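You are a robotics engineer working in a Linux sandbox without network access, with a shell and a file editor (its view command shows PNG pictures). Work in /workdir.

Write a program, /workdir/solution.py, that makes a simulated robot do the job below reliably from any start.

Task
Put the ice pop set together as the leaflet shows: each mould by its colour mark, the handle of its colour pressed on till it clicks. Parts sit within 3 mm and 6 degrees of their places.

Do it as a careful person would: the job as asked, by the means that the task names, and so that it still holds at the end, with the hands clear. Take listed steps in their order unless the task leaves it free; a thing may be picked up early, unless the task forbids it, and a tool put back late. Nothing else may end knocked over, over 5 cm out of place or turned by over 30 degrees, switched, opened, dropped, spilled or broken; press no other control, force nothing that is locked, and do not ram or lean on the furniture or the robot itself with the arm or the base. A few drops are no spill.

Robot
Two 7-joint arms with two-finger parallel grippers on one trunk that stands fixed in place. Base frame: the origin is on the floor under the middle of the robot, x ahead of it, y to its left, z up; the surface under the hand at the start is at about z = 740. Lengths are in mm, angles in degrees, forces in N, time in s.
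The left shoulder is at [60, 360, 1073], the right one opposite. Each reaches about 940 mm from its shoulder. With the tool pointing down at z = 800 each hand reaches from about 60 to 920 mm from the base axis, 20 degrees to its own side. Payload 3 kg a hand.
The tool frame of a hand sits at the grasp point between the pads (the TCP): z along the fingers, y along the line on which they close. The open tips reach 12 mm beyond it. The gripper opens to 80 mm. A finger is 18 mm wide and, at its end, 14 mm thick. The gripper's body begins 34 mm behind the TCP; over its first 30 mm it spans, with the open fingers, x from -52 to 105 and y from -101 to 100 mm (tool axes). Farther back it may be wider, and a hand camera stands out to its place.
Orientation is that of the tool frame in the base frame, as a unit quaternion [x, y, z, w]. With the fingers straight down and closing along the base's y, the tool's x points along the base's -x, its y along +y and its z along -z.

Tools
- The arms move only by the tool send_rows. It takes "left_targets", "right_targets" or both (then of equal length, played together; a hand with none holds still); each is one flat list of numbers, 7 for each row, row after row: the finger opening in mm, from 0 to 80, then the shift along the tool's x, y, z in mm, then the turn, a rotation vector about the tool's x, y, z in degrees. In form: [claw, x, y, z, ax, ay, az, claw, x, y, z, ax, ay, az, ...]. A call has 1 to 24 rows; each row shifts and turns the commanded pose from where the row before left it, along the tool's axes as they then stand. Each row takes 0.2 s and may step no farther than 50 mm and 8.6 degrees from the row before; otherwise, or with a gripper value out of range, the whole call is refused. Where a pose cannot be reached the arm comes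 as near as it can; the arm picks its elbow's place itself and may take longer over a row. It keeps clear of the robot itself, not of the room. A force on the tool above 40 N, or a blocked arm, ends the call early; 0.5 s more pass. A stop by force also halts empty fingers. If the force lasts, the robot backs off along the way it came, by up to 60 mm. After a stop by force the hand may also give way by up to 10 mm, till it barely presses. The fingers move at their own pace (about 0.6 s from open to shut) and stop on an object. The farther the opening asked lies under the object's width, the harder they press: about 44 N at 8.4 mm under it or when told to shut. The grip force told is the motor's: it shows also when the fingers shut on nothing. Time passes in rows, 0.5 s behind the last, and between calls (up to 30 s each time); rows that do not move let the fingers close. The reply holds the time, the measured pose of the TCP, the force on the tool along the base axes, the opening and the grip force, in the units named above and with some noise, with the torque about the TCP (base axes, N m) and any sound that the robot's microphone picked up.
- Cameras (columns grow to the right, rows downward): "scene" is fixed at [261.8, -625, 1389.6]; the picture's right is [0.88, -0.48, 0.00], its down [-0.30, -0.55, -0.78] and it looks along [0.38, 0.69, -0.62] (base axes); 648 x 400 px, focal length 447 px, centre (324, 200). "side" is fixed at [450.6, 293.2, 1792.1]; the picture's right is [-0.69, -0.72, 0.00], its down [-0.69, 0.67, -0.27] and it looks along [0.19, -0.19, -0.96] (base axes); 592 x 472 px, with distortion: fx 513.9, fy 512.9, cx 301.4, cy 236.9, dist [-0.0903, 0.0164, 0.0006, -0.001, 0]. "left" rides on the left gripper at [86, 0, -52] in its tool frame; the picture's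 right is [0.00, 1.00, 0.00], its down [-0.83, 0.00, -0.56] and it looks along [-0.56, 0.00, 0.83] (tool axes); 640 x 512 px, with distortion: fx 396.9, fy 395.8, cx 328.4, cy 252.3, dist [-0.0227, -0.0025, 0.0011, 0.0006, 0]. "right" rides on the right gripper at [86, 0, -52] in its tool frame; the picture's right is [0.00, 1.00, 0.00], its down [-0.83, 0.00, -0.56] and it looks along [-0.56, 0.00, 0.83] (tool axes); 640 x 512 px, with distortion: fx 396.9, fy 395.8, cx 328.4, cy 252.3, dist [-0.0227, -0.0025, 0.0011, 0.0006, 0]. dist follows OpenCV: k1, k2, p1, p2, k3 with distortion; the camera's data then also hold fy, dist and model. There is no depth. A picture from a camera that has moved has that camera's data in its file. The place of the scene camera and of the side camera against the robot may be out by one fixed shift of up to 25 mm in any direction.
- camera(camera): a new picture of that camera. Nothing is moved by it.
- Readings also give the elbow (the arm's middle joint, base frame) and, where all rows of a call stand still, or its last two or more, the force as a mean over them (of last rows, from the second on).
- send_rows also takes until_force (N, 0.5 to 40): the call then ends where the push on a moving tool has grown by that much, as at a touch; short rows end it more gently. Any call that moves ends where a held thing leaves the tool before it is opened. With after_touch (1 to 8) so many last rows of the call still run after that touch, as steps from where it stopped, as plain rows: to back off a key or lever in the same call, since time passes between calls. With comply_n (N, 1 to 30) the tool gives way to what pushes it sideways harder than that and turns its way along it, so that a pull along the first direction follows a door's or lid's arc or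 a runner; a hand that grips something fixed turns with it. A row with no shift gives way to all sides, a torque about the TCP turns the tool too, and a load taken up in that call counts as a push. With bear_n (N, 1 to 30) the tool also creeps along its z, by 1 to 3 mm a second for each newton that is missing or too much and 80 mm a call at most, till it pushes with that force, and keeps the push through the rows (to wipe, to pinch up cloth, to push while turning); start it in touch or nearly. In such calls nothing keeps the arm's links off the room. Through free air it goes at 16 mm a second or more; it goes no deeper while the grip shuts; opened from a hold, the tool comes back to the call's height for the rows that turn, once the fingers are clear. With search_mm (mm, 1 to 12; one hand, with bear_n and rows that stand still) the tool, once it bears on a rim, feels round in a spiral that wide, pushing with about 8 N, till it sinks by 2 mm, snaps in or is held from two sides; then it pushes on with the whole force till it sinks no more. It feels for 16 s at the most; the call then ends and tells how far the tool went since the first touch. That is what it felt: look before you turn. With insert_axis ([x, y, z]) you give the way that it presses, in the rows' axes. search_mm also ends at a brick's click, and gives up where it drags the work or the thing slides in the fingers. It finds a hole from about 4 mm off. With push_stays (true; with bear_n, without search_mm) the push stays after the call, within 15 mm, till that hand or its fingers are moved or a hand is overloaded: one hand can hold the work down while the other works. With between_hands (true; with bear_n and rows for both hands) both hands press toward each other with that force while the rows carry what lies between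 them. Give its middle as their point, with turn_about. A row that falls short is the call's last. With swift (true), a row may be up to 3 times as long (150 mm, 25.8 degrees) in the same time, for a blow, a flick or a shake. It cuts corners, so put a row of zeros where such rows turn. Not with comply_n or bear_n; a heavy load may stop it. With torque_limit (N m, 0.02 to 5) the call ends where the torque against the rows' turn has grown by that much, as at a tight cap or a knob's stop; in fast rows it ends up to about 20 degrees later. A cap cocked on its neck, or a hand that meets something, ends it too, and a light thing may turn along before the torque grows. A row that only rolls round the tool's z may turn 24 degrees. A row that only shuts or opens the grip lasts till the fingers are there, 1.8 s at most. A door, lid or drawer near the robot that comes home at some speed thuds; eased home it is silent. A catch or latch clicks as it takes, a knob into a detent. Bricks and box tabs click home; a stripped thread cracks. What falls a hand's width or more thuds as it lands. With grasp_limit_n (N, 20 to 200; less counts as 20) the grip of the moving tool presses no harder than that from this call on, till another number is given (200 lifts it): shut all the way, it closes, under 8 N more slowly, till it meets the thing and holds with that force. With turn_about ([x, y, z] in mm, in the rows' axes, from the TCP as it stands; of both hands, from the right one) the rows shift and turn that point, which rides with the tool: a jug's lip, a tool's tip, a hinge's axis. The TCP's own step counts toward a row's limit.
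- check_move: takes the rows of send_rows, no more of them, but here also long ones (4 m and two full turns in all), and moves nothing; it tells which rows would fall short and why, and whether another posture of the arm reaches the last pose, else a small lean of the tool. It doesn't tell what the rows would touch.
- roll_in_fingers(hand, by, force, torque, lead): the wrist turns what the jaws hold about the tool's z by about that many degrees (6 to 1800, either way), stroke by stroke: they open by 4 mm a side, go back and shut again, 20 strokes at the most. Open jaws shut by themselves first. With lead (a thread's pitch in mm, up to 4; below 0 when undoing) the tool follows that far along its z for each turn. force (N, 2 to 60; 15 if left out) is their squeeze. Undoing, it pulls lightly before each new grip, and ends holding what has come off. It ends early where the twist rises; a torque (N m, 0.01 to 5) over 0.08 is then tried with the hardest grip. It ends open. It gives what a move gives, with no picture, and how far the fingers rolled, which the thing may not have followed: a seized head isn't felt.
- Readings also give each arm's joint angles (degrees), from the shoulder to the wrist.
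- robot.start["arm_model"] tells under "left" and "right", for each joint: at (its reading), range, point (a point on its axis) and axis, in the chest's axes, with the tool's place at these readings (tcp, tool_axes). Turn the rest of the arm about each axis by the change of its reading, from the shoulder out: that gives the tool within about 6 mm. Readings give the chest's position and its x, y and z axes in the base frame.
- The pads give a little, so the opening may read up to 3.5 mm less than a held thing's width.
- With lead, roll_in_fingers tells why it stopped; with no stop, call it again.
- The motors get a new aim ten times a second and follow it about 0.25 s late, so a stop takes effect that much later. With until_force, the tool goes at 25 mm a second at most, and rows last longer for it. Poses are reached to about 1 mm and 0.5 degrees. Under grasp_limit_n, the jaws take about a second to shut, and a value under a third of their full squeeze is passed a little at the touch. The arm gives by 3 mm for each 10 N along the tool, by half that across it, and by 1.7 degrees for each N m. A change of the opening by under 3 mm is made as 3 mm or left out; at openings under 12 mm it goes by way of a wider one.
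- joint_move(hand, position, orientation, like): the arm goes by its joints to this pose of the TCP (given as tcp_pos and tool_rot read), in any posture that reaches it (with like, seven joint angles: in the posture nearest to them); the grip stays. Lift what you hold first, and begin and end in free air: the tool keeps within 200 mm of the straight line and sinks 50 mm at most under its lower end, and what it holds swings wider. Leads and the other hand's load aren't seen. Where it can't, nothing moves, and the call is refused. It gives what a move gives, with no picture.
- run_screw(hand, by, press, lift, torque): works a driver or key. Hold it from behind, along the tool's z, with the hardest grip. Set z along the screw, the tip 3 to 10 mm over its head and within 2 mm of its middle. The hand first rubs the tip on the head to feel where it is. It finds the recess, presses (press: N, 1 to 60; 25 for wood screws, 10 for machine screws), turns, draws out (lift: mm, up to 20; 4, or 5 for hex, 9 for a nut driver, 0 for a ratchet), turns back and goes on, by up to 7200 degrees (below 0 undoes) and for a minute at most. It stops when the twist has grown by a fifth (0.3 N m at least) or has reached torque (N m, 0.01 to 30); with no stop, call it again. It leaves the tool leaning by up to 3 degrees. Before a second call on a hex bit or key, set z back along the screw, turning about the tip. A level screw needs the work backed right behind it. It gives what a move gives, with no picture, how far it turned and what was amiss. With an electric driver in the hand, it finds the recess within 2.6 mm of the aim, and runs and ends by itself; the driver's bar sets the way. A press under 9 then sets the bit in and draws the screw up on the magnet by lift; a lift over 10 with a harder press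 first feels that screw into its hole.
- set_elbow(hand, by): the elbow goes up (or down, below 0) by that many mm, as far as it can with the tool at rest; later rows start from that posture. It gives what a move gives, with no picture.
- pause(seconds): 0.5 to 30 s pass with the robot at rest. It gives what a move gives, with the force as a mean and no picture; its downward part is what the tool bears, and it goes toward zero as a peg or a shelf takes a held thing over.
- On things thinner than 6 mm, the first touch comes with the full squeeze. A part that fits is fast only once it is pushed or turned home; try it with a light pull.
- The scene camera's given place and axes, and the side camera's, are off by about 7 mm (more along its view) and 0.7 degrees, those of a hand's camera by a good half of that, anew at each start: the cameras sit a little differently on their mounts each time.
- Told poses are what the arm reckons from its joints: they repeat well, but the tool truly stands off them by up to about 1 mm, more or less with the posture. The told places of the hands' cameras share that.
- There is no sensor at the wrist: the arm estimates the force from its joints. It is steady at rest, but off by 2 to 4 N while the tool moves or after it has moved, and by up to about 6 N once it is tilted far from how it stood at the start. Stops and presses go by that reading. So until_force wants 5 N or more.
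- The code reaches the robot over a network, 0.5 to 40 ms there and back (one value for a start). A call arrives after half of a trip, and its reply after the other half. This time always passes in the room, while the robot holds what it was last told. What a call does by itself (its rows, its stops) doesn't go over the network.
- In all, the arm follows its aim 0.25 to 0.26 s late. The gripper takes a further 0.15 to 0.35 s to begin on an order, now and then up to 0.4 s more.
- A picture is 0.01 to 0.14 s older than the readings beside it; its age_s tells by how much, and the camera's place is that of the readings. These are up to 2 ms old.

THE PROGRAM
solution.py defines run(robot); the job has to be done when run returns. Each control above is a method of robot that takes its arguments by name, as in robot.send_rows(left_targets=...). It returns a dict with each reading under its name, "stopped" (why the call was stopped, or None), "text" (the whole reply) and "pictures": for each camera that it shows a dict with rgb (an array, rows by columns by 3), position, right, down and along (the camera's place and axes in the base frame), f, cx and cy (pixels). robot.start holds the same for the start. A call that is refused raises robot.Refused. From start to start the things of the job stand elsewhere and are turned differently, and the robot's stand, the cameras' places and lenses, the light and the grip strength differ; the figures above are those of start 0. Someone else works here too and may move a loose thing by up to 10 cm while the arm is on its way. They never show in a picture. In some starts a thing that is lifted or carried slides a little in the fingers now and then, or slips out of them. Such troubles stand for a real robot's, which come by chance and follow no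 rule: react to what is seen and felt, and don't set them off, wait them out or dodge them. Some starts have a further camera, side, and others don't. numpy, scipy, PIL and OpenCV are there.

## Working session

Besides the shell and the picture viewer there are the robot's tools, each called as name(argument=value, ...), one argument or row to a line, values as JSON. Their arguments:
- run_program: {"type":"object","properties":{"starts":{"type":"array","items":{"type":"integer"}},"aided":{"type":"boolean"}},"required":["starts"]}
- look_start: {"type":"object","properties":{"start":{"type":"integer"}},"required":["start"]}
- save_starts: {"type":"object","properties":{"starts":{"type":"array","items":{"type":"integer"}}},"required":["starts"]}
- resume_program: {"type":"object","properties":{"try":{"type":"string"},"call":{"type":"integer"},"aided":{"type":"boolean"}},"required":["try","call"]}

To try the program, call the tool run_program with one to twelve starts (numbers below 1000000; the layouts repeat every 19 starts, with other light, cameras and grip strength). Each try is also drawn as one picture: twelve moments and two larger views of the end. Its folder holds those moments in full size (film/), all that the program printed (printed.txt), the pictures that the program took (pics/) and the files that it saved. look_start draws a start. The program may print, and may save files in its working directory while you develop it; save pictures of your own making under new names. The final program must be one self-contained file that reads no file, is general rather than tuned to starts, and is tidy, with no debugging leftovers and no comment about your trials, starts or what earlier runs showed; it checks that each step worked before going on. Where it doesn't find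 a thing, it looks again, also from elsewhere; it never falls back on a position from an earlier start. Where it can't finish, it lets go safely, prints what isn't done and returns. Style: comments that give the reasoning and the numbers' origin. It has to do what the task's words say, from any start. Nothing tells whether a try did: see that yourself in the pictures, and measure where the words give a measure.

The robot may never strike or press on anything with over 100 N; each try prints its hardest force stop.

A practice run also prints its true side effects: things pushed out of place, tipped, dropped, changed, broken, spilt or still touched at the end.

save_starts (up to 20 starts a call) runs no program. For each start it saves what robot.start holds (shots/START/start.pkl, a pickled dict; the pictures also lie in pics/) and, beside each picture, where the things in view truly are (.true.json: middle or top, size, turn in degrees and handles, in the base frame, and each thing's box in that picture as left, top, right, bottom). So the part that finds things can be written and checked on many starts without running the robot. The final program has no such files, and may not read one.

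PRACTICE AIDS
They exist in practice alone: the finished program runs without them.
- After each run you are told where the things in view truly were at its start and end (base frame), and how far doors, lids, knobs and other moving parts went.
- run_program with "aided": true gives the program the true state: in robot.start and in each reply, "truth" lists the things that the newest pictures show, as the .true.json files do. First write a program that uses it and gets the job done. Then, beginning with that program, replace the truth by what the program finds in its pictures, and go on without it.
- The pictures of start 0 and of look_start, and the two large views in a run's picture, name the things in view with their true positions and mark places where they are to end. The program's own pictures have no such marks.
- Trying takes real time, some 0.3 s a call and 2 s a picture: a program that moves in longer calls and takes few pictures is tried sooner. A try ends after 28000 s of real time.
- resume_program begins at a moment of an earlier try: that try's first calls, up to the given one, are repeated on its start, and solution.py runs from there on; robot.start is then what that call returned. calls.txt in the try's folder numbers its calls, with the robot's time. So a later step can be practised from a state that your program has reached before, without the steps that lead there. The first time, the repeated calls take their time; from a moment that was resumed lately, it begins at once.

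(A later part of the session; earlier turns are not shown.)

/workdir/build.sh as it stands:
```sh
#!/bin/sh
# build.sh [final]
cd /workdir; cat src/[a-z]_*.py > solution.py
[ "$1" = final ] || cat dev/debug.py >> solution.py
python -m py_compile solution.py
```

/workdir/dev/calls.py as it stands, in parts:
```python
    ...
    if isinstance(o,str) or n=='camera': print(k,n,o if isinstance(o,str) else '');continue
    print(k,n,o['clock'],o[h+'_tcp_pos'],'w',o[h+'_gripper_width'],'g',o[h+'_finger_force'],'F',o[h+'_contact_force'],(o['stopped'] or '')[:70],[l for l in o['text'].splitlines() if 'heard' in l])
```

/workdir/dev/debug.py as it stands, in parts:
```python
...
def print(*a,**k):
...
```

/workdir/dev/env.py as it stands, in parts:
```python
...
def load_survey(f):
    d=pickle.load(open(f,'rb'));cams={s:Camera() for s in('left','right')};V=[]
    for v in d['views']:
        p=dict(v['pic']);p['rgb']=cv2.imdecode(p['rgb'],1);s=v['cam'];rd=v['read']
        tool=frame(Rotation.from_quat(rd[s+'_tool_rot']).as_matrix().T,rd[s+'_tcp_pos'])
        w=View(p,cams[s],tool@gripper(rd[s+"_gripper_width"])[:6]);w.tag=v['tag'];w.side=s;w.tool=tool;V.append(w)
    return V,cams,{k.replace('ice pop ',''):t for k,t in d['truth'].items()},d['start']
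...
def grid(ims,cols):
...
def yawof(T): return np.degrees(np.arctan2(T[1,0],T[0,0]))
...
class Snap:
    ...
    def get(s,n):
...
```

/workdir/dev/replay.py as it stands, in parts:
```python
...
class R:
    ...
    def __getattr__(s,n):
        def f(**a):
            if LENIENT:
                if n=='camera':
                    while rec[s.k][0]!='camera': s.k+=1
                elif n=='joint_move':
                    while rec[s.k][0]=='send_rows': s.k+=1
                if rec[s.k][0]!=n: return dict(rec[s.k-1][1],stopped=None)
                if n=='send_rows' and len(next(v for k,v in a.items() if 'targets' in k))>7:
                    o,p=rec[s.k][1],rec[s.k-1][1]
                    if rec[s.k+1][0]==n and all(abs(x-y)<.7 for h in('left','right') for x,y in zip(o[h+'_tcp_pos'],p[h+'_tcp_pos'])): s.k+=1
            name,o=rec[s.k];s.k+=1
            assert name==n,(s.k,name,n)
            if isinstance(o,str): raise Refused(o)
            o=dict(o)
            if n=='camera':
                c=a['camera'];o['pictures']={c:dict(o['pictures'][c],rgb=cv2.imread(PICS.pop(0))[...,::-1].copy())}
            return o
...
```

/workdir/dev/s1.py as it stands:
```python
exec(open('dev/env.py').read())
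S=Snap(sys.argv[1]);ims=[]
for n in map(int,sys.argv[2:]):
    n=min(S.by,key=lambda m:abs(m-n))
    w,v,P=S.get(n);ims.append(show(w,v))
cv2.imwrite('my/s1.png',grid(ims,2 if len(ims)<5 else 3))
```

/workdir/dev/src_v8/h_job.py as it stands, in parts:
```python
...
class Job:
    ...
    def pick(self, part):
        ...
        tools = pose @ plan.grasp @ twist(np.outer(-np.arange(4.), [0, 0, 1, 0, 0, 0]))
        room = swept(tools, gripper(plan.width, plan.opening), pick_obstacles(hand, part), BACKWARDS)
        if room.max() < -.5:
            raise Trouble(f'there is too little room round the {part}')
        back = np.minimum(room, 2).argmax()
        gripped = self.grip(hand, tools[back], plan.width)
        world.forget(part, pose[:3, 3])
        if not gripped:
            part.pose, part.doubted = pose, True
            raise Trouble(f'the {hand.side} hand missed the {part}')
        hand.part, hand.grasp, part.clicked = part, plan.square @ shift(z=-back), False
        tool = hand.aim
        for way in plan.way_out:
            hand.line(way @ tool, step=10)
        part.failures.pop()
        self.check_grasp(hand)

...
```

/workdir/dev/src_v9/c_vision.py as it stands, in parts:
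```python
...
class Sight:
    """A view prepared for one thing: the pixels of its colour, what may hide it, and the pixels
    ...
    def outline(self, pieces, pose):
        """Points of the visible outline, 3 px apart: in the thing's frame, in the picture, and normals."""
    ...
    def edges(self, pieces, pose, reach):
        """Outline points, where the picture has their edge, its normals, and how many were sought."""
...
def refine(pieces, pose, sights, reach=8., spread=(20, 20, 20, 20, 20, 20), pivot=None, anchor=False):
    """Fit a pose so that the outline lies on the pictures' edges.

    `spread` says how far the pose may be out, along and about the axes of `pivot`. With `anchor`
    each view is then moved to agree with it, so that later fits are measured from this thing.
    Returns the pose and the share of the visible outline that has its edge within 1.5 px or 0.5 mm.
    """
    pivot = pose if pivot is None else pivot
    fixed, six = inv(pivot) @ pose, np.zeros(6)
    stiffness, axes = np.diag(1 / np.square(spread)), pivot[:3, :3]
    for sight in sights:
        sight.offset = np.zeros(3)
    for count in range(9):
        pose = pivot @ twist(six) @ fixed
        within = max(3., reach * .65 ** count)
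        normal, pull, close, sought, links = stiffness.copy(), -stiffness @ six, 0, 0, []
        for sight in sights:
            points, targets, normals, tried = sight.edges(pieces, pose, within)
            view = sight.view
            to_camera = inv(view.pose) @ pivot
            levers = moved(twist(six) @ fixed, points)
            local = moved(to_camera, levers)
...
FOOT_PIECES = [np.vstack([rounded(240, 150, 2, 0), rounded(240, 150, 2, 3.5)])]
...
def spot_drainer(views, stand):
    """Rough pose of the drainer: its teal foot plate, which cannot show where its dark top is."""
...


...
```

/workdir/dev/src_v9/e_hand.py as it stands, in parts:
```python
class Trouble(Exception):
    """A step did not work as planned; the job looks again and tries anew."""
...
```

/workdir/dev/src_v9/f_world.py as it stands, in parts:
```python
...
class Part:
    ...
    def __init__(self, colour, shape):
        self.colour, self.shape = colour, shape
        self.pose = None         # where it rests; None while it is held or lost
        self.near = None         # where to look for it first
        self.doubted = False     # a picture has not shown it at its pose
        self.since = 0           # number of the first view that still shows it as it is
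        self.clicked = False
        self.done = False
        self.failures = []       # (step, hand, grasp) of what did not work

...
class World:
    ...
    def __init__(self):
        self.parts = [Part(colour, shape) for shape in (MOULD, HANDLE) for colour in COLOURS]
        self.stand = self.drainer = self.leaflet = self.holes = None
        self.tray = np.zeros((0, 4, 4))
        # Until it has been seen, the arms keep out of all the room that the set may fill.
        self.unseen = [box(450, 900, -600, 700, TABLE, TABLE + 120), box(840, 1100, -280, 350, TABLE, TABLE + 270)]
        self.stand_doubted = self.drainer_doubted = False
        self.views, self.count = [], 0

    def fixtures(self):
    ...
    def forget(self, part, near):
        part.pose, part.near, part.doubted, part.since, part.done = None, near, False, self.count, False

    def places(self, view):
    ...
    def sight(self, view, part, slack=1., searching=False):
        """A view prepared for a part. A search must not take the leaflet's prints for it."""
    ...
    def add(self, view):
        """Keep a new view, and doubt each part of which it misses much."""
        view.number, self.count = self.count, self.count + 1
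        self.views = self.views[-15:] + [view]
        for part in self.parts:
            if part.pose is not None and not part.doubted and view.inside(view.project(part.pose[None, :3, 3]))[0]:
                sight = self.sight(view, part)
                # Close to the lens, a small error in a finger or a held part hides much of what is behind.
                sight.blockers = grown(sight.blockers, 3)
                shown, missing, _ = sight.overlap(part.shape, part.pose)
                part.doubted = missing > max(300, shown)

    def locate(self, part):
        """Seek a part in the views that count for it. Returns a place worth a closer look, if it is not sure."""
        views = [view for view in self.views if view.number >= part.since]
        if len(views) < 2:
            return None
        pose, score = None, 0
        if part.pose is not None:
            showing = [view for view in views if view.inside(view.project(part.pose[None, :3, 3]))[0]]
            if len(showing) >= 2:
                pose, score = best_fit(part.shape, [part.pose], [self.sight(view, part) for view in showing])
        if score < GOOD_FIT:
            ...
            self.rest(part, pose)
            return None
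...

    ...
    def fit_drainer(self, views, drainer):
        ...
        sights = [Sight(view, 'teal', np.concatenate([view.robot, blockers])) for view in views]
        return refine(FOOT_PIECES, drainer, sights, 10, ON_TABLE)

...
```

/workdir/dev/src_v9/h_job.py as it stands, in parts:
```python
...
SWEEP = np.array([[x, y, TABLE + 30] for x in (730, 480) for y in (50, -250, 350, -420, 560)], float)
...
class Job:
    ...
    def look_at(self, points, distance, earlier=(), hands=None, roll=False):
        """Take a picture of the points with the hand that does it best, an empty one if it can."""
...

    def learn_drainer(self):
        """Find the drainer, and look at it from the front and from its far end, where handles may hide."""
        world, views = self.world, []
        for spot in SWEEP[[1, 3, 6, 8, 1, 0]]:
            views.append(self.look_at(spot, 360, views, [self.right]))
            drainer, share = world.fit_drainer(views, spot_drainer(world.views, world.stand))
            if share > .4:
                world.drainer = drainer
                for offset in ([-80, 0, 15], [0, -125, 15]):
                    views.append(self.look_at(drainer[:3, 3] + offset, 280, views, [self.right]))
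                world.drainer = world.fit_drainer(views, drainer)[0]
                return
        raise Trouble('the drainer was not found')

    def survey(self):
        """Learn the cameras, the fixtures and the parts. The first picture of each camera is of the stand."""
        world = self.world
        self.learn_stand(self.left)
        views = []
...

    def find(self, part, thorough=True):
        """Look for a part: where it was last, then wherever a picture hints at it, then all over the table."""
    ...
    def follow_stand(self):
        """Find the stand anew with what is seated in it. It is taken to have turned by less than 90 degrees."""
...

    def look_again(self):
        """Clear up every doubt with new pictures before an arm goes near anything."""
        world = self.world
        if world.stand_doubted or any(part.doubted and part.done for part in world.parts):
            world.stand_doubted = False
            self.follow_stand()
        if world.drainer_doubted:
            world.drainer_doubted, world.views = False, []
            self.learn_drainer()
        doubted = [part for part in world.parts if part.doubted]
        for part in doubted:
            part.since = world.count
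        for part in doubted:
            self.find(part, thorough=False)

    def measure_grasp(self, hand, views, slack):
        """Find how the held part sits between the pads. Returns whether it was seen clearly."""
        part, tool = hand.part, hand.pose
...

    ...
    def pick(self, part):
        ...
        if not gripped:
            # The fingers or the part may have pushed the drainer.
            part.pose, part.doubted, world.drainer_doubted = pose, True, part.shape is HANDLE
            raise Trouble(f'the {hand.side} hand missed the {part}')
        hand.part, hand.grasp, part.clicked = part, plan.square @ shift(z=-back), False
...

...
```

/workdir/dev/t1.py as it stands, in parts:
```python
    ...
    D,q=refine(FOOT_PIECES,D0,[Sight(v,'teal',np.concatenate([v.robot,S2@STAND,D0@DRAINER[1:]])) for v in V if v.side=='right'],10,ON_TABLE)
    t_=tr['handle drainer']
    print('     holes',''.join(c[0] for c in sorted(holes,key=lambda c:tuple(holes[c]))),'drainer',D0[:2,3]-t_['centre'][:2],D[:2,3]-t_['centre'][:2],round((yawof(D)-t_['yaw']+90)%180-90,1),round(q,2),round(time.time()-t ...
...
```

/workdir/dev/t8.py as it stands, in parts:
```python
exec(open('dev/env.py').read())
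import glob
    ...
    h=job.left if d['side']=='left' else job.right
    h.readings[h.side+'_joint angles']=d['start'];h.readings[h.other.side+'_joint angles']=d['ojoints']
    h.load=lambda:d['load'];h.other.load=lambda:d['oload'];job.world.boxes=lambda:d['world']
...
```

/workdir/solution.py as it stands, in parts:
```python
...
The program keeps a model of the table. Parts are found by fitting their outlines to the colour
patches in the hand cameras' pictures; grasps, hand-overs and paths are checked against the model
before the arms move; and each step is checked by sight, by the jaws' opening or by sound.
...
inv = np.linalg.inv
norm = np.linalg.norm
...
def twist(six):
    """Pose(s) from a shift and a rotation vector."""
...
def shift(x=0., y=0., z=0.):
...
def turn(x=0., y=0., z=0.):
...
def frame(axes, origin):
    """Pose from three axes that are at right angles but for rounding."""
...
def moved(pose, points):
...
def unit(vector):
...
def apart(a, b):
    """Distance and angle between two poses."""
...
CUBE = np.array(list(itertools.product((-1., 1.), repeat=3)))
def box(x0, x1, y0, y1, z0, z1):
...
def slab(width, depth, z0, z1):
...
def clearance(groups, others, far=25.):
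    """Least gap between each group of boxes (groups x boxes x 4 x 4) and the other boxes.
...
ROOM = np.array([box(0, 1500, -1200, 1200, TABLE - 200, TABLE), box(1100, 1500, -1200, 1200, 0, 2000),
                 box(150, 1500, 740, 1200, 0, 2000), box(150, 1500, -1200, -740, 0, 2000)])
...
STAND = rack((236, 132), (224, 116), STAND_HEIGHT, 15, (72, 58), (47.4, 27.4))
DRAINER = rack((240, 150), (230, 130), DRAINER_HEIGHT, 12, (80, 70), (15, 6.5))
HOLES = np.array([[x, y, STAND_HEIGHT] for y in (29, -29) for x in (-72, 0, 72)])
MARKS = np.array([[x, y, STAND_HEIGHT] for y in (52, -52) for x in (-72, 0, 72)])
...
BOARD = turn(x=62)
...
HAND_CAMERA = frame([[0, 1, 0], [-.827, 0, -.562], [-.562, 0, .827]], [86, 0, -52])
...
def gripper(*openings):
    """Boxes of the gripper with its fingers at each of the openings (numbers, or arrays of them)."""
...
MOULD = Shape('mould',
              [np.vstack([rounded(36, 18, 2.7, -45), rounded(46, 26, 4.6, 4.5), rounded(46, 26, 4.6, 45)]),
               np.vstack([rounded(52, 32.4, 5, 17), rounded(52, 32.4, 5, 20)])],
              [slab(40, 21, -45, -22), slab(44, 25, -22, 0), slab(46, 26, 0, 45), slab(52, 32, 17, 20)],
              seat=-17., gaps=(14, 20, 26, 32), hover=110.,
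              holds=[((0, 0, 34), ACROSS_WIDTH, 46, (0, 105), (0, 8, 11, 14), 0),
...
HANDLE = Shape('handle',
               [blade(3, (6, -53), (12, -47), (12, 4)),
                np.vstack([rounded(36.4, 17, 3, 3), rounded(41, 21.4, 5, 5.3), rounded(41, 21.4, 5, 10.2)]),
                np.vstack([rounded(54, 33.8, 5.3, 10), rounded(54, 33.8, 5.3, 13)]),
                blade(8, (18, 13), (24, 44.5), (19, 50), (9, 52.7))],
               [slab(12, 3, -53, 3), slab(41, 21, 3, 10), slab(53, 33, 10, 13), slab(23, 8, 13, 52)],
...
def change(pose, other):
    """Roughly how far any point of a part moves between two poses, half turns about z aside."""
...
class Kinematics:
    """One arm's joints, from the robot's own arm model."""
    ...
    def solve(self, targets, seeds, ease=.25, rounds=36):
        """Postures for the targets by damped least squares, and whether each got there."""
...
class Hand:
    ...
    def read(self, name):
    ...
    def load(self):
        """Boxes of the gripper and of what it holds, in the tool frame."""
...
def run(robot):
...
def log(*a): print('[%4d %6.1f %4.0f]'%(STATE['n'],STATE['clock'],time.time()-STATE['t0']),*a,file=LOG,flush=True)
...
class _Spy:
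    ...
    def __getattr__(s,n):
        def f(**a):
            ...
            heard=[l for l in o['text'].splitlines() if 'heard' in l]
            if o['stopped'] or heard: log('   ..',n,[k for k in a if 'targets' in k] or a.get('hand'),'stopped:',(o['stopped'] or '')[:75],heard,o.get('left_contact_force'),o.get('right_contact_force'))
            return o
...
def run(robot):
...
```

```bash
cd /workdir && cat > dev/fake.py <<'EOF'
"""Kinematic stand-in for the robot, drawn from the program's own model: fake.py RUN [event ...]
events: N:stand:dx,dy,yaw   N:drainer:dx,dy,yaw   N:colour_kind:dx,dy,yaw   N:slip   N:end   (N = call number)"""
import sys,pickle,os
from scipy.spatial import ConvexHull
code=open('/workdir/solution.py').read();RUN=sys.argv[1]
start0,_=pickle.load(open(f'/workdir/runs/{RUN}/rec.pkl','rb'));snap=pickle.load(open(f'/workdir/runs/{RUN}/snap.pkl','rb'))
E=next(e for e in snap if 'pick' in e['why']);EVENTS=[a.split(':') for a in sys.argv[2:]]
os.makedirs('/tmp/fake',exist_ok=True);os.chdir('/tmp/fake');os.system('rm -rf pics;mkdir pics')
exec(compile(code,'solution.py','exec'))
RGB=dict(red=(200,30,30),orange=(230,120,20),yellow=(220,190,30),green=(40,150,40),blue=(30,100,210),purple=(130,50,170))
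_F={}
def faces(p):
    k=p.tobytes()
    if k not in _F:
        h=ConvexHull(p);eq=np.unique(h.equations.round(4),axis=0);out=[]
        for e in eq:
            q=p[np.abs(p@e[:3]+e[3])<2e-2];c=q.mean(0);u=unit(q[0]-c);out.append(q[np.argsort(np.arctan2((q-c)@np.cross(e[:3],u),(q-c)@u))])
        _F[k]=out
    return _F[k]
def render(cam,items):
    f,cx,cy=397.,328.,252.;Z=np.zeros((512,640),np.float32);I=np.full((512,640,3),90,np.uint8);back=inv(cam)
    for p,T,col in items:
        M=back@T;mid=moved(M,p.mean(0)[None])[0]
        for q in faces(p):
            q=moved(M,q);n=unit(np.cross(q[1]-q[0],q[2]-q[0]));n*=np.sign(n@(q[0]-mid));d=n@q[0]
            if d>=0 or q[:,2].max()<10: continue
            if q[:,2].min()<10:
                r=[]
                for a,b in zip(q,np.roll(q,-1,0)):
                    if a[2]>=10: r.append(a)
                    if (a[2]>=10)!=(b[2]>=10): r.append(a+(b-a)*(10-a[2])/(b[2]-a[2]))
                q=np.array(r)
            uv=q[:,:2]/q[:,2:]*f+[cx,cy];lo=np.clip(np.floor(uv.min(0)),0,[640,512]).astype(int);hi=np.clip(np.ceil(uv.max(0))+1,0,[640,512]).astype(int)
            if (hi<=lo).any(): continue
            x,y=np.arange(lo[0],hi[0],dtype=np.float32)[None],np.arange(lo[1],hi[1],dtype=np.float32)[:,None]
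            e=np.roll(uv,-1,0)-uv;s=np.sign((uv[:,0]*e[:,1]-uv[:,1]*e[:,0]).sum());m=True
            for a,b in zip(uv,e): m=m&(s*(b[0]*(y-a[1])-b[1]*(x-a[0]))>=0)
            z=(n[0]*(x-cx)/f+n[1]*(y-cy)/f+n[2])/d;sl=np.s_[lo[1]:hi[1],lo[0]:hi[0]];m=m&(z>Z[sl])
            Z[sl][m]=z[m];I[sl][m]=np.array(col)*(.75+.25*(cam[:3,:3]@n)[2])
    return dict(rgb=cv2.GaussianBlur(I,(0,0),.6),f=f,cx=cx,cy=cy,position=cam[:3,3],right=cam[:3,0],down=cam[:3,1],along=cam[:3,2])
class Fake:
    class Refused(Exception): pass
    def __init__(s):
        s.start=dict(start0);s.start.pop('truth',None);s.n=0;s.rng=np.random.default_rng(1)
        s.stand,s.drainer,s.leaflet,s.holes=E['stand'],E['drainer'],E['leaflet'],E['holes']
        s.P={n:T for n,T,_ in E['parts']};s.lying=[T for n,T in s.P.items() if 'handle' in n and T[2,3]<770]
        s.H={h:SimpleNamespace(arm=Kinematics(start0,h),q=np.array(start0[h+'_joint angles']),w=80.,held=None,T=frame(Rotation.from_quat(start0[h+'_tool_rot']).as_matrix().T,start0[h+'_tcp_pos'])) for h in('left','right')}
    def shape(s,n): return MOULD if 'mould' in n else HANDLE
    def seat(s,n): return s.stand@shift(*s.holes[n.split()[0]])@shift(z=s.shape(n).seat)
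    def drop(s,h):
        n=h.held[0];h.held=None;T=s.P[n];seat=s.seat(n)
        if any(o.held and o.held[0]==n for o in s.H.values()): return
        if norm(T[:2,3]-seat[:2,3])<5 and T[2,3]-seat[2,3]<40: s.P[n]=seat;return
        base=s.lying[0] if 'handle' in n else shift(z=753)@turn(x=90)
        others=np.concatenate([s.stand@STAND,s.drainer@DRAINER]+[U@s.shape(m).boxes for m,U in s.P.items() if m!=n])
        for r in range(0,400,3):
            U=turn(z=s.rng.uniform(0,360))@base;U[:2,3]=T[:2,3]+s.rng.uniform(-r,r,2)
            if clearance((U@s.shape(n).boxes)[None],others)[0]>0: break
        s.P[n]=U;log('FAKE dropped',n,U[:3,3])
    def move(s,h,T,q=None):
        h.T=T;h.q=h.arm.solve(T[None],(h.q if q is None else q)[None],ease=0,rounds=8)[0][0]
        if h.held: s.P[h.held[0]]=T@h.held[1]
    def reply(s,stopped=None,text=''):
        s.n+=1
        for ev in list(EVENTS):
            if int(ev[0])>s.n: continue
            if ev[1]=='end': log('FAKE end');raise SystemExit
            if ev[1]=='slip':
                h=next((h for h in s.H.values() if h.held),None)
                if not h: continue
                s.drop(h);h.w=0.
            else:
                dx,dy,yaw=map(float,ev[2].split(','));name=ev[1].replace('_',' ');T=s.P[name] if name in s.P else getattr(s,name)
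                M=shift(*T[:3,3]+[dx,dy,0])@turn(z=yaw)@shift(*-T[:3,3])
                if name in s.P: s.P[name]=M@T
                else:
                    for n,U in s.P.items():
                        if (np.abs(moved(inv(T),U[None,:3,3])[0])<[110,55,110]).all() and U[2,3]>785: s.P[n]=M@U
                    setattr(s,name,M@T)
            log('FAKE event',ev);EVENTS.remove(ev)
        o=dict(stopped=stopped,text=text,pictures={},clock=s.n)
        for k,h in s.H.items(): o.update({k+'_tcp_pos':h.T[:3,3],k+'_tool_rot':Rotation.from_matrix(h.T[:3,:3]).as_quat(),k+'_joint angles':h.q,k+'_gripper_width':h.w,k+'_finger_force':0,k+'_contact_force':[0,0,0]})
        return o
    def joint_move(s,hand,position,orientation,like):
        s.move(s.H[hand],frame(Rotation.from_quat(orientation).as_matrix().T,position),np.array(like));return s.reply()
    def send_rows(s,until_force=None,**a):
        (k,rows),=a.items();h=s.H[k.split('_')[0]]
        for row in np.reshape(rows,(-1,7)):
            if row[0]>h.w:
                h.held and s.drop(h);h.w=row[0]
            elif row[0]<h.w and not h.held:
                ws=np.arange(h.w,row[0],-.5);h.w=row[0]
                for n,U in s.P.items():
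                    if norm(U[:3,3]-h.T[:3,3])<70 and row[0]==0:
                        room=[clearance(h.T@gripper(ws)[:,j:j+3],U@s.shape(n).boxes) for j in(0,3)];hit=np.flatnonzero(room[0]+room[1]<0)
                        if len(hit): h.w=ws[hit[0]];h.held=(n,inv(h.T)@U)
            s.move(h,h.T@twist(row[1:]))
            if until_force and h.held and 'handle' in h.held[0] and apart(s.P[h.held[0]],s.seat(h.held[0]))[0]<3 and s.P[h.held[0]][2,3]<s.seat(h.held[0])[2,3]: return s.reply('force','heard: snap')
        return s.reply()
    def camera(s,camera):
        items=[(CUBE,b,(125,125,125)) for b in ROOM[:1]]+[(CUBE,s.leaflet@BOARD@box(-210,210,0,297,-3,0),(240,235,220))]
        for T,B,c in((s.stand,STAND,(235,235,230)),(s.drainer,DRAINER,(70,72,78))): items+=[(CUBE,T@b,c if k else(20,130,145)) for k,b in enumerate(B)]
        items+=[(CUBE,s.stand@shift(*MARKS[norm(HOLES-p,axis=1).argmin()])@slab(28,8,0,.2),RGB[c]) for c,p in s.holes.items()]
        items+=[(p,T,RGB[n.split()[0]]) for n,T in s.P.items() for p in s.shape(n).pieces]
        for k,h in s.H.items(): items+=[(CUBE,b,(150,150,150)) for b in(h.T@gripper(h.w)[:6] if k==camera else h.T@gripper(h.w))]
        pic=render(s.H[camera].T@HAND_CAMERA,items);o=s.reply();o['pictures']={camera:pic};cv2.imwrite('pics/%03d.png'%s.n,pic['rgb'][...,::-1]);return o
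F=Fake();run(F)
sys.stdout.write('in place: %d\n'%sum(change(T,F.seat(n))<3 for n,T in F.P.items()))
EOF
export OMP_NUM_THREADS=1; time timeout 550 python dev/fake.py 008_start104 | tail; grep -E "PRINT|Error|DOUBT|FAKE|FIND|FOLLOW|LEARN|Traceback" /tmp/fake/log.txt | head -40 | cut -c1-140; tail -3 /tmp/fake/log.txt
```

```text
All moulds are in and all handles clicked on.
in place: 12
[  38   38.0   10] LEARN_DRAINER
[ 445  445.0  150] PRINT All moulds are in and all handles clicked on.
[ 442  442.0  150]       photo left
[ 445  445.0  150] PRINT All moulds are in and all handles clicked on.
[ 445  445.0  150] END
real	2m30.822s
user	2m25.027s
sys	0m5.675s
```

```bash
cd /workdir; export OMP_NUM_THREADS=1; time timeout 570 python dev/fake.py 008_start104 50:yellow_mould:-90,30,20 125:stand:-60,50,10 170:slip 300:stand:40,-40,-15 330:drainer:0,-30,5 420:slip | tail; grep -E "PRINT|Error|DOUBT|FAKE|FIND|FOLLOW|LEARN|Traceback|PICK|PUTDOWN" /tmp/fake/log.txt | head -70 | cut -c1-140; tail -1 /tmp/fake/log.txt
```

```text
Not in place: red handle.
in place: 11
[  38   38.0    9] LEARN_DRAINER
[  48   48.0   40] PICK yellow mould left w46 p[ 0. 14. 38.] lean75 skew 0 cost 1.6 out [ 0.  0. 55.]
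[  50   49.0   40] FAKE event ['50', 'yellow_mould', '-90,30,20']
[  54   54.0   40]    DOUBT yellow mould 
[  54   54.0   40] PRINT Trouble: things are not where they were near the yellow mould.
[  54   54.0   40] FIND yellow mould [651.6 333.9 757.7]
[  60   60.0   47] PICK yellow mould left w46 p[ 0. 14. 38.] lean75 skew 0 cost 1.7 out [ 0.  0. 55.]
[  86   86.0   54] PICK orange mould left w46 p[ 0. 12. 41.] lean60 skew 0 cost 1.0 out [ 0.  0. 55.]
[ 114  114.0   61] PICK red mould left w46 p[ 0. 12. 41.] lean60 skew 0 cost 0.9 out [ 0.  0. 55.]
[ 125  124.0   61] FAKE event ['125', 'stand', '-60,50,10']
[ 133  133.0   63]    DOUBT yellow mould 
[ 134  134.0   63]    DOUBT orange mould 
[ 134  134.0   63] PRINT Trouble: things are not where they were at the stand.
[ 134  134.0   63] FOLLOW_STAND
[ 144  144.0   67] FIND yellow mould [577.8  50.1 793.3]
[ 150  150.0   69] FIND orange mould [643.4  79.4 793.4]
[ 167  167.0   77] PICK purple mould left w46 p[ 0. 14. 38.] lean75 skew 0 cost 1.0 out [ 0.  0. 55.]
[ 176  175.0   77] FAKE dropped purple mould [771.9 403.2 753. ]
[ 176  175.0   77] FAKE event ['170', 'slip']
[ 178  178.0   77] PRINT Trouble: the left hand missed the purple mould.
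[ 178  178.0   77] FIND purple mould [771.9 403.2 757.6]
[ 184  184.0   84] PICK purple mould left w46 p[ 0. 14. 34.] lean90 skew 0 cost 2.8 out [ 0.  0. 55.]
[ 210  210.0   91] PICK blue mould left w46 p[ 0. 11. 34.] lean90 skew 0 cost 0.9 out [ 0.  0. 55.]
[ 239  239.0   99] PICK green mould left w46 p[ 0. 14. 34.] lean90 skew 0 cost 1.0 out [ 0.  0. 55.]
[ 268  268.0  119] PICK yellow handle right w8 p[ 0.  0. 37.] lean0 skew 0 cost 0.8 out [ 0.6  0.4 55. ]
[ 298  298.0  128] PICK orange handle right w8 p[ 0.  0. 37.] lean0 skew 0 cost 0.4 out [ -0. -25.   5.]
[ 300  299.0  128] FAKE event ['300', 'stand', '40,-40,-15']
[ 318  318.0  130]    DOUBT orange mould 
[ 318  318.0  130]    DOUBT purple mould 
[ 318  318.0  130]    DOUBT blue mould 
[ 318  318.0  130]    DOUBT green mould 
[ 319  319.0  130]    DOUBT red mould 
[ 319  319.0  131] PRINT Trouble: things are not where they were at the stand.
[ 319  319.0  131] FOLLOW_STAND
[ 328  328.0  136] FIND orange mould [587.5 131.8 793.6]
[ 330  329.0  137] FAKE event ['330', 'drainer', '0,-30,5']
[ 336  336.0  138] FIND red mould [647.4 172.4 793.3]
[ 336  336.0  138] FIND purple mould [495.7 139.5 793.5]
[ 336  336.0  138] FIND blue mould [555.2 180.  793.3]
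[ 336  336.0  138] FIND green mould [615.  220.5 793.2]
[ 357  357.0  146] PICK red handle right w8 p[ 0.  0. 37.] lean15 skew 0 cost 0.8 out [ 0.  0. 55.]
[ 365  365.0  147] PRINT Trouble: things are not where they were near the red handle.
[ 365  365.0  147] FIND red handle [ 724.6 -312.8  804.2]
[ 375  375.0  150]    DOUBT blue handle 
[ 388  388.0  154] FIND red handle [ 724.6 -312.8  804.2]
[ 479  479.0  227] PRINT Trouble: the red handle was not found.
[ 479  479.0  227] FIND blue handle [ 729.  -233.2  804.3]
[ 505  505.0  237] PICK purple handle left w12 p[  0.   5. -43.] lean120 skew 16 cost 2.7 out [-21.   -8.5  50.1]
[ 514  513.0  238] FAKE dropped purple handle [ 603.3 -110.8  762.5]
[ 514  513.0  238] FAKE event ['420', 'slip']
[ 516  516.0  238] PRINT Trouble: the left hand missed the purple handle.
[ 516  516.0  238] LEARN_DRAINER
[ 531  531.0  240] FIND purple handle [ 603.6 -110.6  762.3]
[ 540  540.0  245] PICK purple handle right w12 p[  0.   6. -14.] lean90 skew 0 cost 1.9 out [ 0.  0. 55.]
[ 590  590.0  253] FIND blue handle [ 729.  -233.2  804.3]
[ 590  590.0  260] PICK blue handle right w8 p[ 0.  0. 37.] lean0 skew 0 cost 0.8 out [-0.7  0.2 55. ]
[ 619  619.0  266] PICK green handle right w12 p[  0.   0. -14.] lean105 skew 0 cost 2.1 out [-53.5  -9.2   9.1]
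[ 678  678.0  274] FIND red handle [ 724.6 -312.8  804.2]
[ 678  678.0  285] PICK red handle right w3 p[  0.   0. -40.] lean120 skew 0 cost 1.7 out [-0.7  1.9 55. ]
[ 686  685.0  286] FAKE dropped red handle [ 787.3 -316.5  762.5]
[ 687  687.0  286] PRINT Trouble: the right hand missed the red handle.
[ 687  687.0  286] LEARN_DRAINER
[ 697  697.0  288] FIND red handle [ 732.1 -339.1  825.8]
[ 720  720.0  294] FIND red handle [ 732.1 -339.1  825.8]
[ 814  814.0  374] PRINT Trouble: the red handle was not found.
[ 826  826.0  376] FIND red handle [ 732.1 -339.1  825.8]
[ 910  910.0  424] PRINT Trouble: the red handle was not found.
[ 922  922.0  426] PRINT Not in place: red handle.
[ 922  922.0  426] END
real	7m6.716s
user	6m56.725s
sys	0m10.587s
```

```bash
cd /workdir && sed -n '/^\[ 678/,/^\[ 760/p' /tmp/fake/log.txt | cut -c1-130 | awk 'NR<=48'; rm -rf runs/fake; mkdir runs/fake; cp -r /tmp/fake/pics /tmp/fake/snap.pkl runs/fake/; OMP_NUM_THREADS=1 python dev/s1.py fake 690 694 697 705 713 720
```

```text
[ 678  678.0  274] FIND red handle [ 724.6 -312.8  804.2]
[ 678  678.0  275]       fit handle views 3 score 0.42 moved 92.3
[ 678  678.0  276]       fit handle views 3 score 0.82 moved 31.4
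[ 678  678.0  276]    rest red handle [ 731.9 -338.6  827.2]   
[ 678  678.0  285] PICK red handle right w3 p[  0.   0. -40.] lean120 skew 0 cost 1.7 out [-0.7  1.9 55. ]
[ 683  683.0  286]       photo right
[ 683  683.0  286]       fit handle views 1 score 0.96 moved 2.6
[ 686  685.0  286] FAKE dropped red handle [ 787.3 -316.5  762.5]
[ 687  687.0  286]    grip False opening 15.0 of 3 force 0.0 at [  3.1   0.  -55.1  -0.1  -1.6   0.1] F [0. 0. 0.]
[ 687  687.0  286] PRINT Trouble: the right hand missed the red handle.
[ 687  687.0  286] LEARN_DRAINER
[ 690  690.0  286]       photo right
[ 690  690.0  287]       drainer share 0.92 [ 838.4 -256.2]
[ 693  693.0  288]       photo right
[ 697  697.0  288]       photo right
[ 697  697.0  288]       drainer share 0.26 [ 838.3 -256. ]
[ 697  697.0  288] FIND red handle [ 732.1 -339.1  825.8]
[ 700  700.0  289]       photo right
[ 703  703.0  290]       photo right
[ 703  703.0  290]       fit handle views 2 score 0.00 
[ 703  703.0  291]       fit handle views 2 score 0.56 moved 22.3
[ 707  707.0  291]       photo right
[ 707  707.0  291]       fit handle views 3 score 0.01 moved 8.6
[ 713  713.0  292]       photo left
[ 713  713.0  292]       fit handle views 4 score 0.00 moved 8.6
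[ 720  720.0  294]       photo right
[ 720  720.0  294]       fit handle views 5 score 0.00 moved 8.6
[ 720  720.0  294] FIND red handle [ 732.1 -339.1  825.8]
[ 723  723.0  295]       photo right
[ 723  723.0  297]       fit handle views 6 score 0.43 moved 150.9
[ 727  727.0  298]       photo right
[ 727  727.0  300]       fit handle views 7 score 0.42 moved 27.4
[ 731  731.0  300]       photo right
[ 731  731.0  303]       fit handle views 8 score 0.39 moved 24.7
[ 734  734.0  304]       photo right
[ 734  734.0  306]       fit handle views 9 score 0.39 moved 26.4
[ 739  739.0  307]       photo right
[ 739  739.0  310]       fit handle views 10 score 0.42 moved 147.4
[ 742  742.0  310]       photo right
[ 742  742.0  313]       fit handle views 11 score 0.44 moved 15.5
[ 748  748.0  314]       photo left
[ 748  748.0  316]       fit handle views 12 score 0.43 moved 15.5
[ 753  753.0  317]       photo right
[ 753  753.0  320]       fit handle views 13 score 0.41 moved 144.7
[ 756  756.0  320]       photo right
[ 756  756.0  324]       fit handle views 14 score 0.37 moved 17.0
[ 761  761.0  324]       photo left
[ 761  761.0  328]       fit handle views 15 score 0.39 moved 16.1Traceback (most recent call last):
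  File "/workdir/dev/s1.py", line 2, in <module>
    S=Snap(sys.argv[1]);ims=[]
  File "<string>", line 29, in __init__
  File "<string>", line 29, in <lambda>
ValueError: invalid literal for int() with base 10: '774.png'
```

View /workdir/my/s1.png

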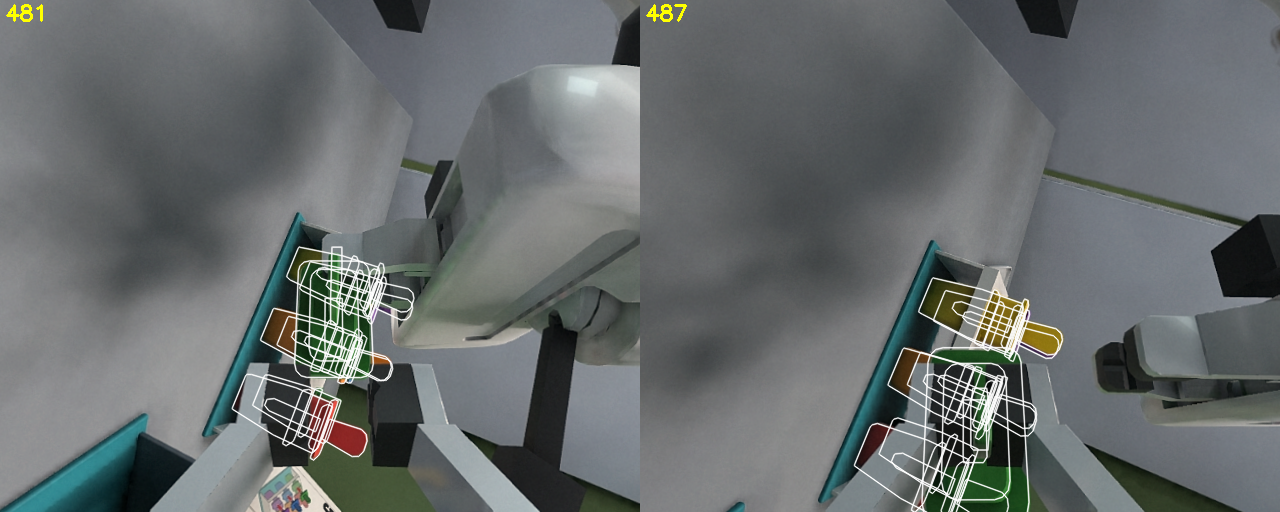

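```bash
cd /workdir && grep -h "drainer share" runs/008*/log.txt | awk '{printf "%s ", $6}'; echo; python - <<'EOF'
def sub(f,old,new):
    s=open(f).read();assert s.count(old)==1,(f,old,s.count(old));open(f,'w').write(s.replace(old,new))
s=open('src/h_job.py').read()
a=s.index('    def learn_drainer');b=s.index('    def survey')
s=s[:a]+'''    def learn_drainer(self):
        """Find the drainer, and look at it from the front and from its far end, where handles may hide."""
        world, views = self.world, []
        for spot in SWEEP[[1, 3, 6, 8, 1, 0]]:
            views.append(self.look_at(spot, 360, views[-3:], [self.right]))
            rough, share = world.fit_drainer(views, spot_drainer(world.views, world.stand))
            if share < .4:
                continue
            for offset in ([-80, 0, 15], [0, -125, 15]):
                views.append(self.look_at(rough[:3, 3] + offset, 280, views[-3:], [self.right], rough @ DRAINER))
            guesses = rough, spot_drainer(world.views, world.stand)
            drainer, share = max((world.fit_drainer(views, guess) for guess in guesses), key=lambda fit: fit[1])
            if share > .55:
                world.drainer = drainer
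                return
        raise Trouble('the drainer was not found')

'''+s[b:]
s=s.replace("views[-3:], [self.right], rough @ DRAINER))","views[-3:], [self.right]))").replace('''                continue
            for offset in ([-80''','''                continue
            if world.drainer is None:
                world.drainer = rough
            for offset in ([-80''')
a=s.index('    def look_again(self):');b=s.index('    def measure_grasp')
s=s[:a]+'''    def look_again(self):
        """Clear up every doubt with new pictures before an arm goes near anything. A part that is
        not where it was may have gone along with its rack, or may have pushed it."""
        world = self.world
        doubted = [part for part in world.parts if part.doubted]
        if doubted:
            world.views = []
        if world.stand_doubted or any(part.done for part in doubted):
            world.stand_doubted = False
            self.follow_stand()
        if any(part.shape is HANDLE and not part.done for part in doubted):
            self.learn_drainer()
        for part in world.parts:
            if part.doubted:
                self.find(part, thorough=False)

'''+s[b:]
open('src/h_job.py','w').write(s)
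sub('src/h_job.py','''            # The fingers or the part may have pushed the drainer.
            part.pose, part.doubted, world.drainer_doubted = pose, True, part.shape is HANDLE
''','''            part.pose, part.doubted = pose, True
''')
sub('src/f_world.py','''        self.stand_doubted = self.drainer_doubted = False
        self.views, self.count = [], 0
''','''        self.stand_doubted = False
        self.views = []          # the latest views, since anything was last known to have moved
''')
sub('src/f_world.py','''        self.since = 0           # number of the first view that still shows it as it is
''','')
sub('src/f_world.py','''        part.pose, part.near, part.doubted, part.since, part.done = None, near, False, self.count, False
''','''        part.pose, part.near, part.doubted, part.done, self.views = None, near, False, False, []
''')
sub('src/f_world.py','''        view.number, self.count = self.count, self.count + 1
''','')
sub('src/f_world.py','''        """Seek a part in the views that count for it. Returns a place worth a closer look, if it is not sure."""
        views = [view for view in self.views if view.number >= part.since]
''','''        """Seek a part in the latest views. Returns a place worth a closer look, if it is not sure."""
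        views = self.views
''')
sub('dev/fake.py',"pics/%03d.png'%s.n","pics/%03d_x.png'%s.n")
EOF
./build.sh; export OMP_NUM_THREADS=1; time timeout 570 python dev/fake.py 008_start104 330:drainer:0,-30,5 400:drainer:60,20,-10 | tail; grep -E "PRINT|Error|DOUBT|FAKE|FIND|FOLLOW|LEARN|Traceback|drainer share|PUTDOWN" /tmp/fake/log.txt | head -70 | cut -c1-140; tail -1 /tmp/fake/log.txt
```

```text
share share share share share share share share share share share share share share share share share share share share share share share share share 
All moulds are in and all handles clicked on.
in place: 12
[  38   38.0   10] LEARN_DRAINER
[  41   41.0   12]       drainer share 0.78 [ 694.8 -225. ]
[  48   48.0   14]       drainer share 0.74 [ 694.4 -231.1]
[  48   48.0   15]       drainer share 0.75 [ 694.4 -231.1]
[ 330  329.0  122] FAKE event ['330', 'drainer', '0,-30,5']
[ 360  360.0  129] PRINT Trouble: things are not where they were near the blue handle.
[ 360  360.0  129] LEARN_DRAINER
[ 363  363.0  131]       drainer share 1.00 [ 694.4 -260.9]
[ 370  370.0  133]       drainer share 0.89 [ 694.5 -261. ]
[ 370  370.0  133]       drainer share 0.73 [ 694.5 -261. ]
[ 370  370.0  133] FIND blue handle [ 729.  -233.2  804.3]
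[ 400  399.0  145] FAKE event ['400', 'drainer', '60,20,-10']
[ 459  459.0  154] PRINT All moulds are in and all handles clicked on.
[ 459  459.0  154] END
real	2m34.870s
user	2m32.729s
sys	0m2.037s
```

```bash
cd /workdir && for f in runs/008*/log.txt; do grep -h "drainer share" $f | sed -e 's/.*share //' -e 's/ .*//' | tr '\n' ' '; echo -n "| "; done; echo; ./build.sh; rm -rf dev/src_v9; cp -r src dev/src_v9
```

```text
0.43 0.72 | 0.28 0.66 0.72 | 0.00 0.43 0.61 | 0.96 0.84 | 0.19 0.40 0.45 0.57 | 0.14 0.17 0.58 0.72 | 0.41 0.61 | 0.61 0.82 | | 0.00 0.53 0.66 | 
```

```bash
cd /workdir && cat > dev/s7.py <<'EOF'
exec(open('dev/env.py').read())
ims=[]
for run in sys.argv[1:]:
    S=Snap(run);sv=[e['n'] for e in S.d if 'survey' in e['why'] and e['side']=='right'][3:]
    fin=next(e for e in S.d if 'pick' in e['why']);D=fin['drainer'];t=fin['truth']['handle drainer']
    print(run,sv,'err',D[:2,3]-t['centre'][:2],(yawof(D)-t['yaw']+90)%180-90)
    for n in sv[-3:]:
        w,v,P=S.get(n);w.stand=fin['stand']
        s=Sight(v,'teal',np.concatenate([v.robot,w.stand@STAND,D@DRAINER[1:]]))
        _,px,_=s.outline(FOOT_PIECES,D);pts,tg,nm,tried=s.edges(FOOT_PIECES,D,3)
        im=v.rgb[...,::-1].copy();im[v.masks['teal']]=im[v.masks['teal']]*.5+[60,120,0]
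        for p in px: cv2.circle(im,tuple(p.round().astype(int)),1,(0,0,255),-1)
        for p in tg: cv2.circle(im,tuple(p.round().astype(int)),1,(0,255,255),-1)
        ims.append(im)
cv2.imwrite('my/s1.png',grid(ims[:6],3))
EOF
OMP_NUM_THREADS=1 python dev/s7.py 008_start104 008_start102 008_start100 008_start101 008_start103 008_start105 008_start106 008_start107 008_start109
```

```text
008_start104 [41, 44, 47, 51, 57] err [ 0.3 -0.8] -0.04478203324083552
008_start102 [39, 43, 46, 51] err [ 1.4 -0.2] -0.26688892109348217
008_start100 [42, 46, 49] err [ 1.2 -0.5] -0.2815048262394839
008_start101 [40, 43, 47, 50] err [0.5 0.6] -0.14457734718257598
008_start103 [41, 45, 48] err [-0.4  0.5] 0.5433083617476768
008_start105 [42, 45, 49, 53, 57] err [ 1.9 -0.1] -0.1413355831201102
008_start106 [39, 42, 46] err [2.1 0.1] -0.7444746439769574
008_start107 [40, 43, 46] err [0.7 1.1] -0.11975230027724137
008_start109 [38, 42, 45, 50] err [0.1 0.1] 0.34806752042209155
```

View /workdir/my/s1.png

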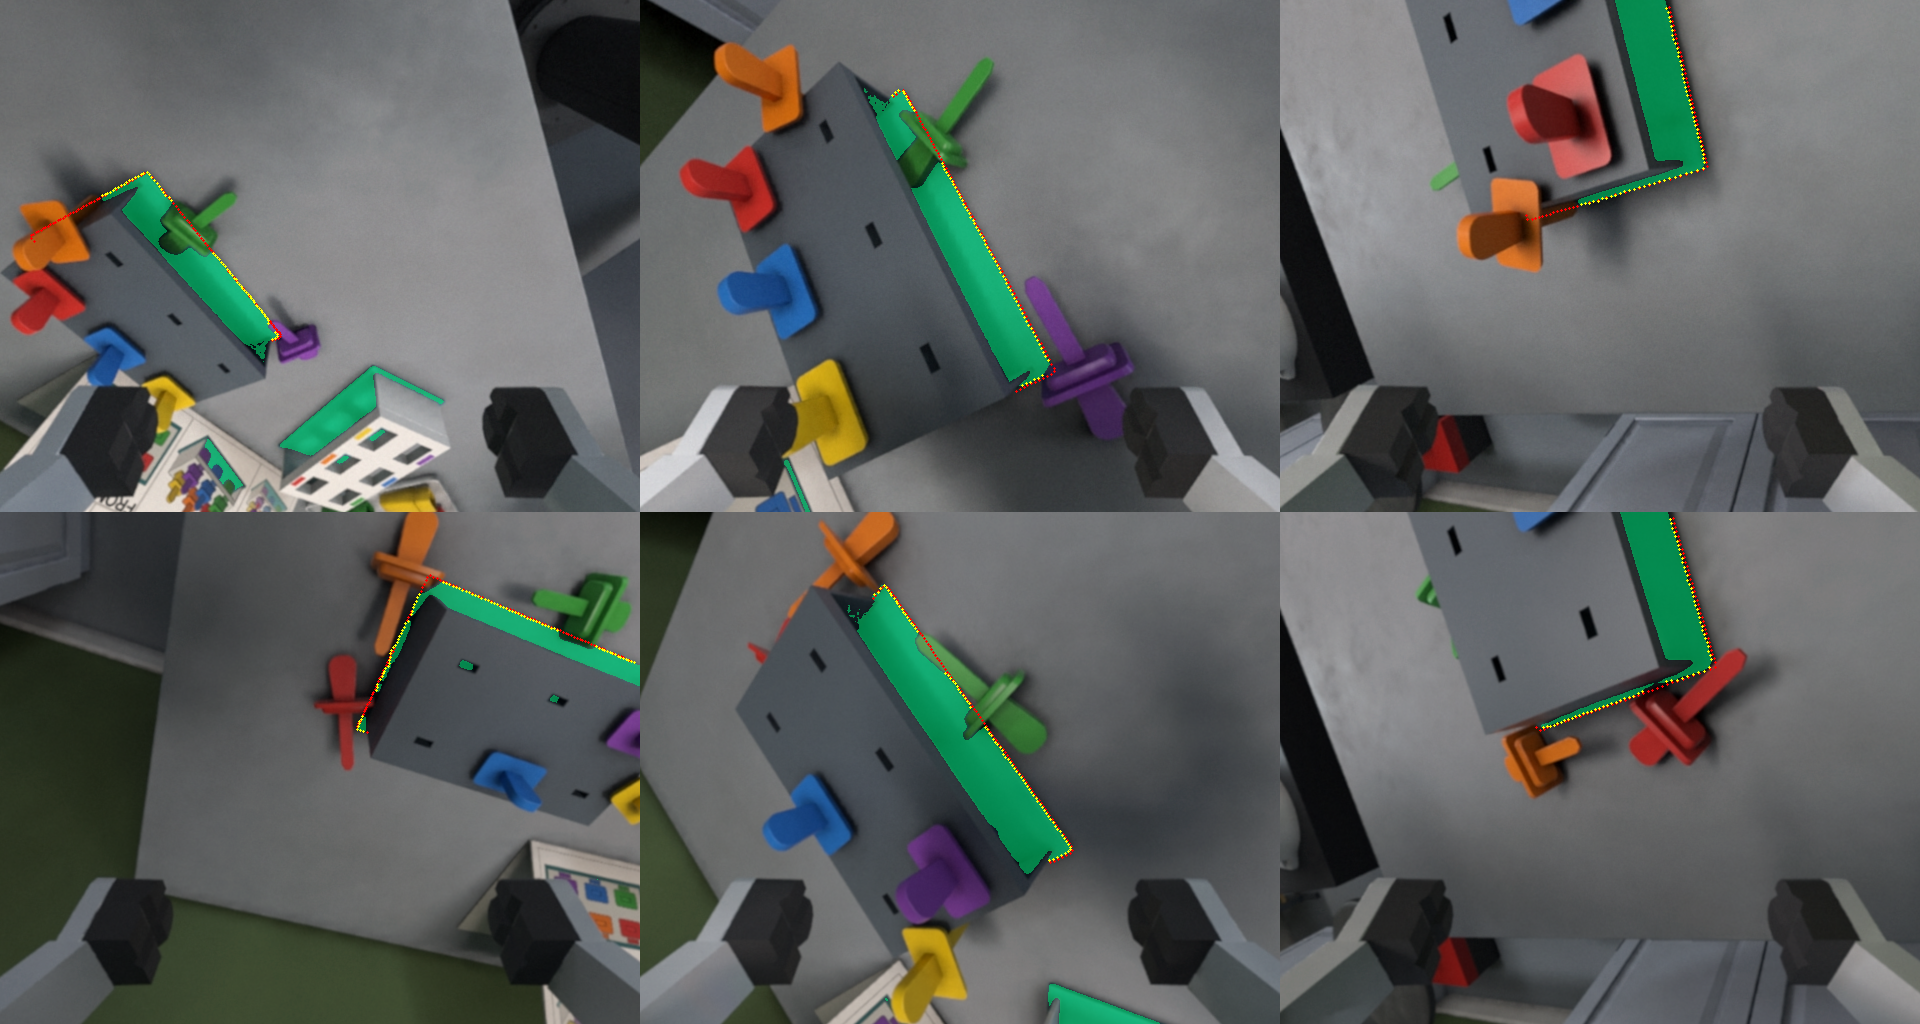

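```bash
cd /workdir && python - <<'EOF'
def sub(f,old,new):
    s=open(f).read();assert s.count(old)==1,(f,old,s.count(old));open(f,'w').write(s.replace(old,new))
sub('src/f_world.py','''        return refine(FOOT_PIECES''','''        for sight in sights:
            # Where a part covers the foot's rim, the picture tells nothing of it.
            sight.twins = ndimage.binary_dilation(ndimage.binary_opening(sight.view.masks['any']), iterations=3)
        return refine(FOOT_PIECES''')
EOF
cat > dev/t11.py <<'EOF'
exec(open('dev/env.py').read())
for run in sys.argv[1:]:
    S=Snap(run);sv=[e['n'] for e in S.d if 'survey' in e['why'] and e['side']=='right'][3:]
    fin=next(e for e in S.d if 'pick' in e['why']);D=fin['drainer'];t=fin['truth']['handle drainer']
    V=[S.get(n)[1] for n in sv];w=S.get(fin['n'])[0];out=[]
    for k in range(1,len(V)+1):
        T,share=w.fit_drainer(V[:k],spot_drainer(V[:k],w.stand));out.append('%.2f/%.0fmm'%(share,norm(T[:2,3]-t['centre'][:2])))
    print(run,out)
EOF
OMP_NUM_THREADS=1 python dev/t11.py 008_start104 008_start102 008_start100 008_start101 008_start103 008_start105 008_start106 008_start107 008_start109
```

```text
008_start104 ['0.04/339mm', '0.35/366mm', '0.55/0mm', '0.62/1mm', '0.67/1mm']
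008_start102 ['0.05/42mm', '0.38/16mm', '0.62/2mm', '0.70/1mm']
008_start100 ['0.02/334mm', '0.75/2mm', '0.93/1mm']
008_start101 ['0.33/379mm', '0.88/2mm', '0.86/1mm', '0.96/1mm']
008_start103 ['1.00/1mm', '0.97/0mm', '0.96/1mm']
008_start105 ['0.10/410mm', '0.95/3mm', '0.93/3mm', '0.97/2mm', '0.97/2mm']
008_start106 ['0.63/48mm', '0.64/2mm', '0.69/2mm']
008_start107 ['0.62/141mm', '0.81/1mm', '0.97/1mm']
008_start109 ['0.00/309mm', '0.45/0mm', '0.71/1mm', '0.75/0mm']
```

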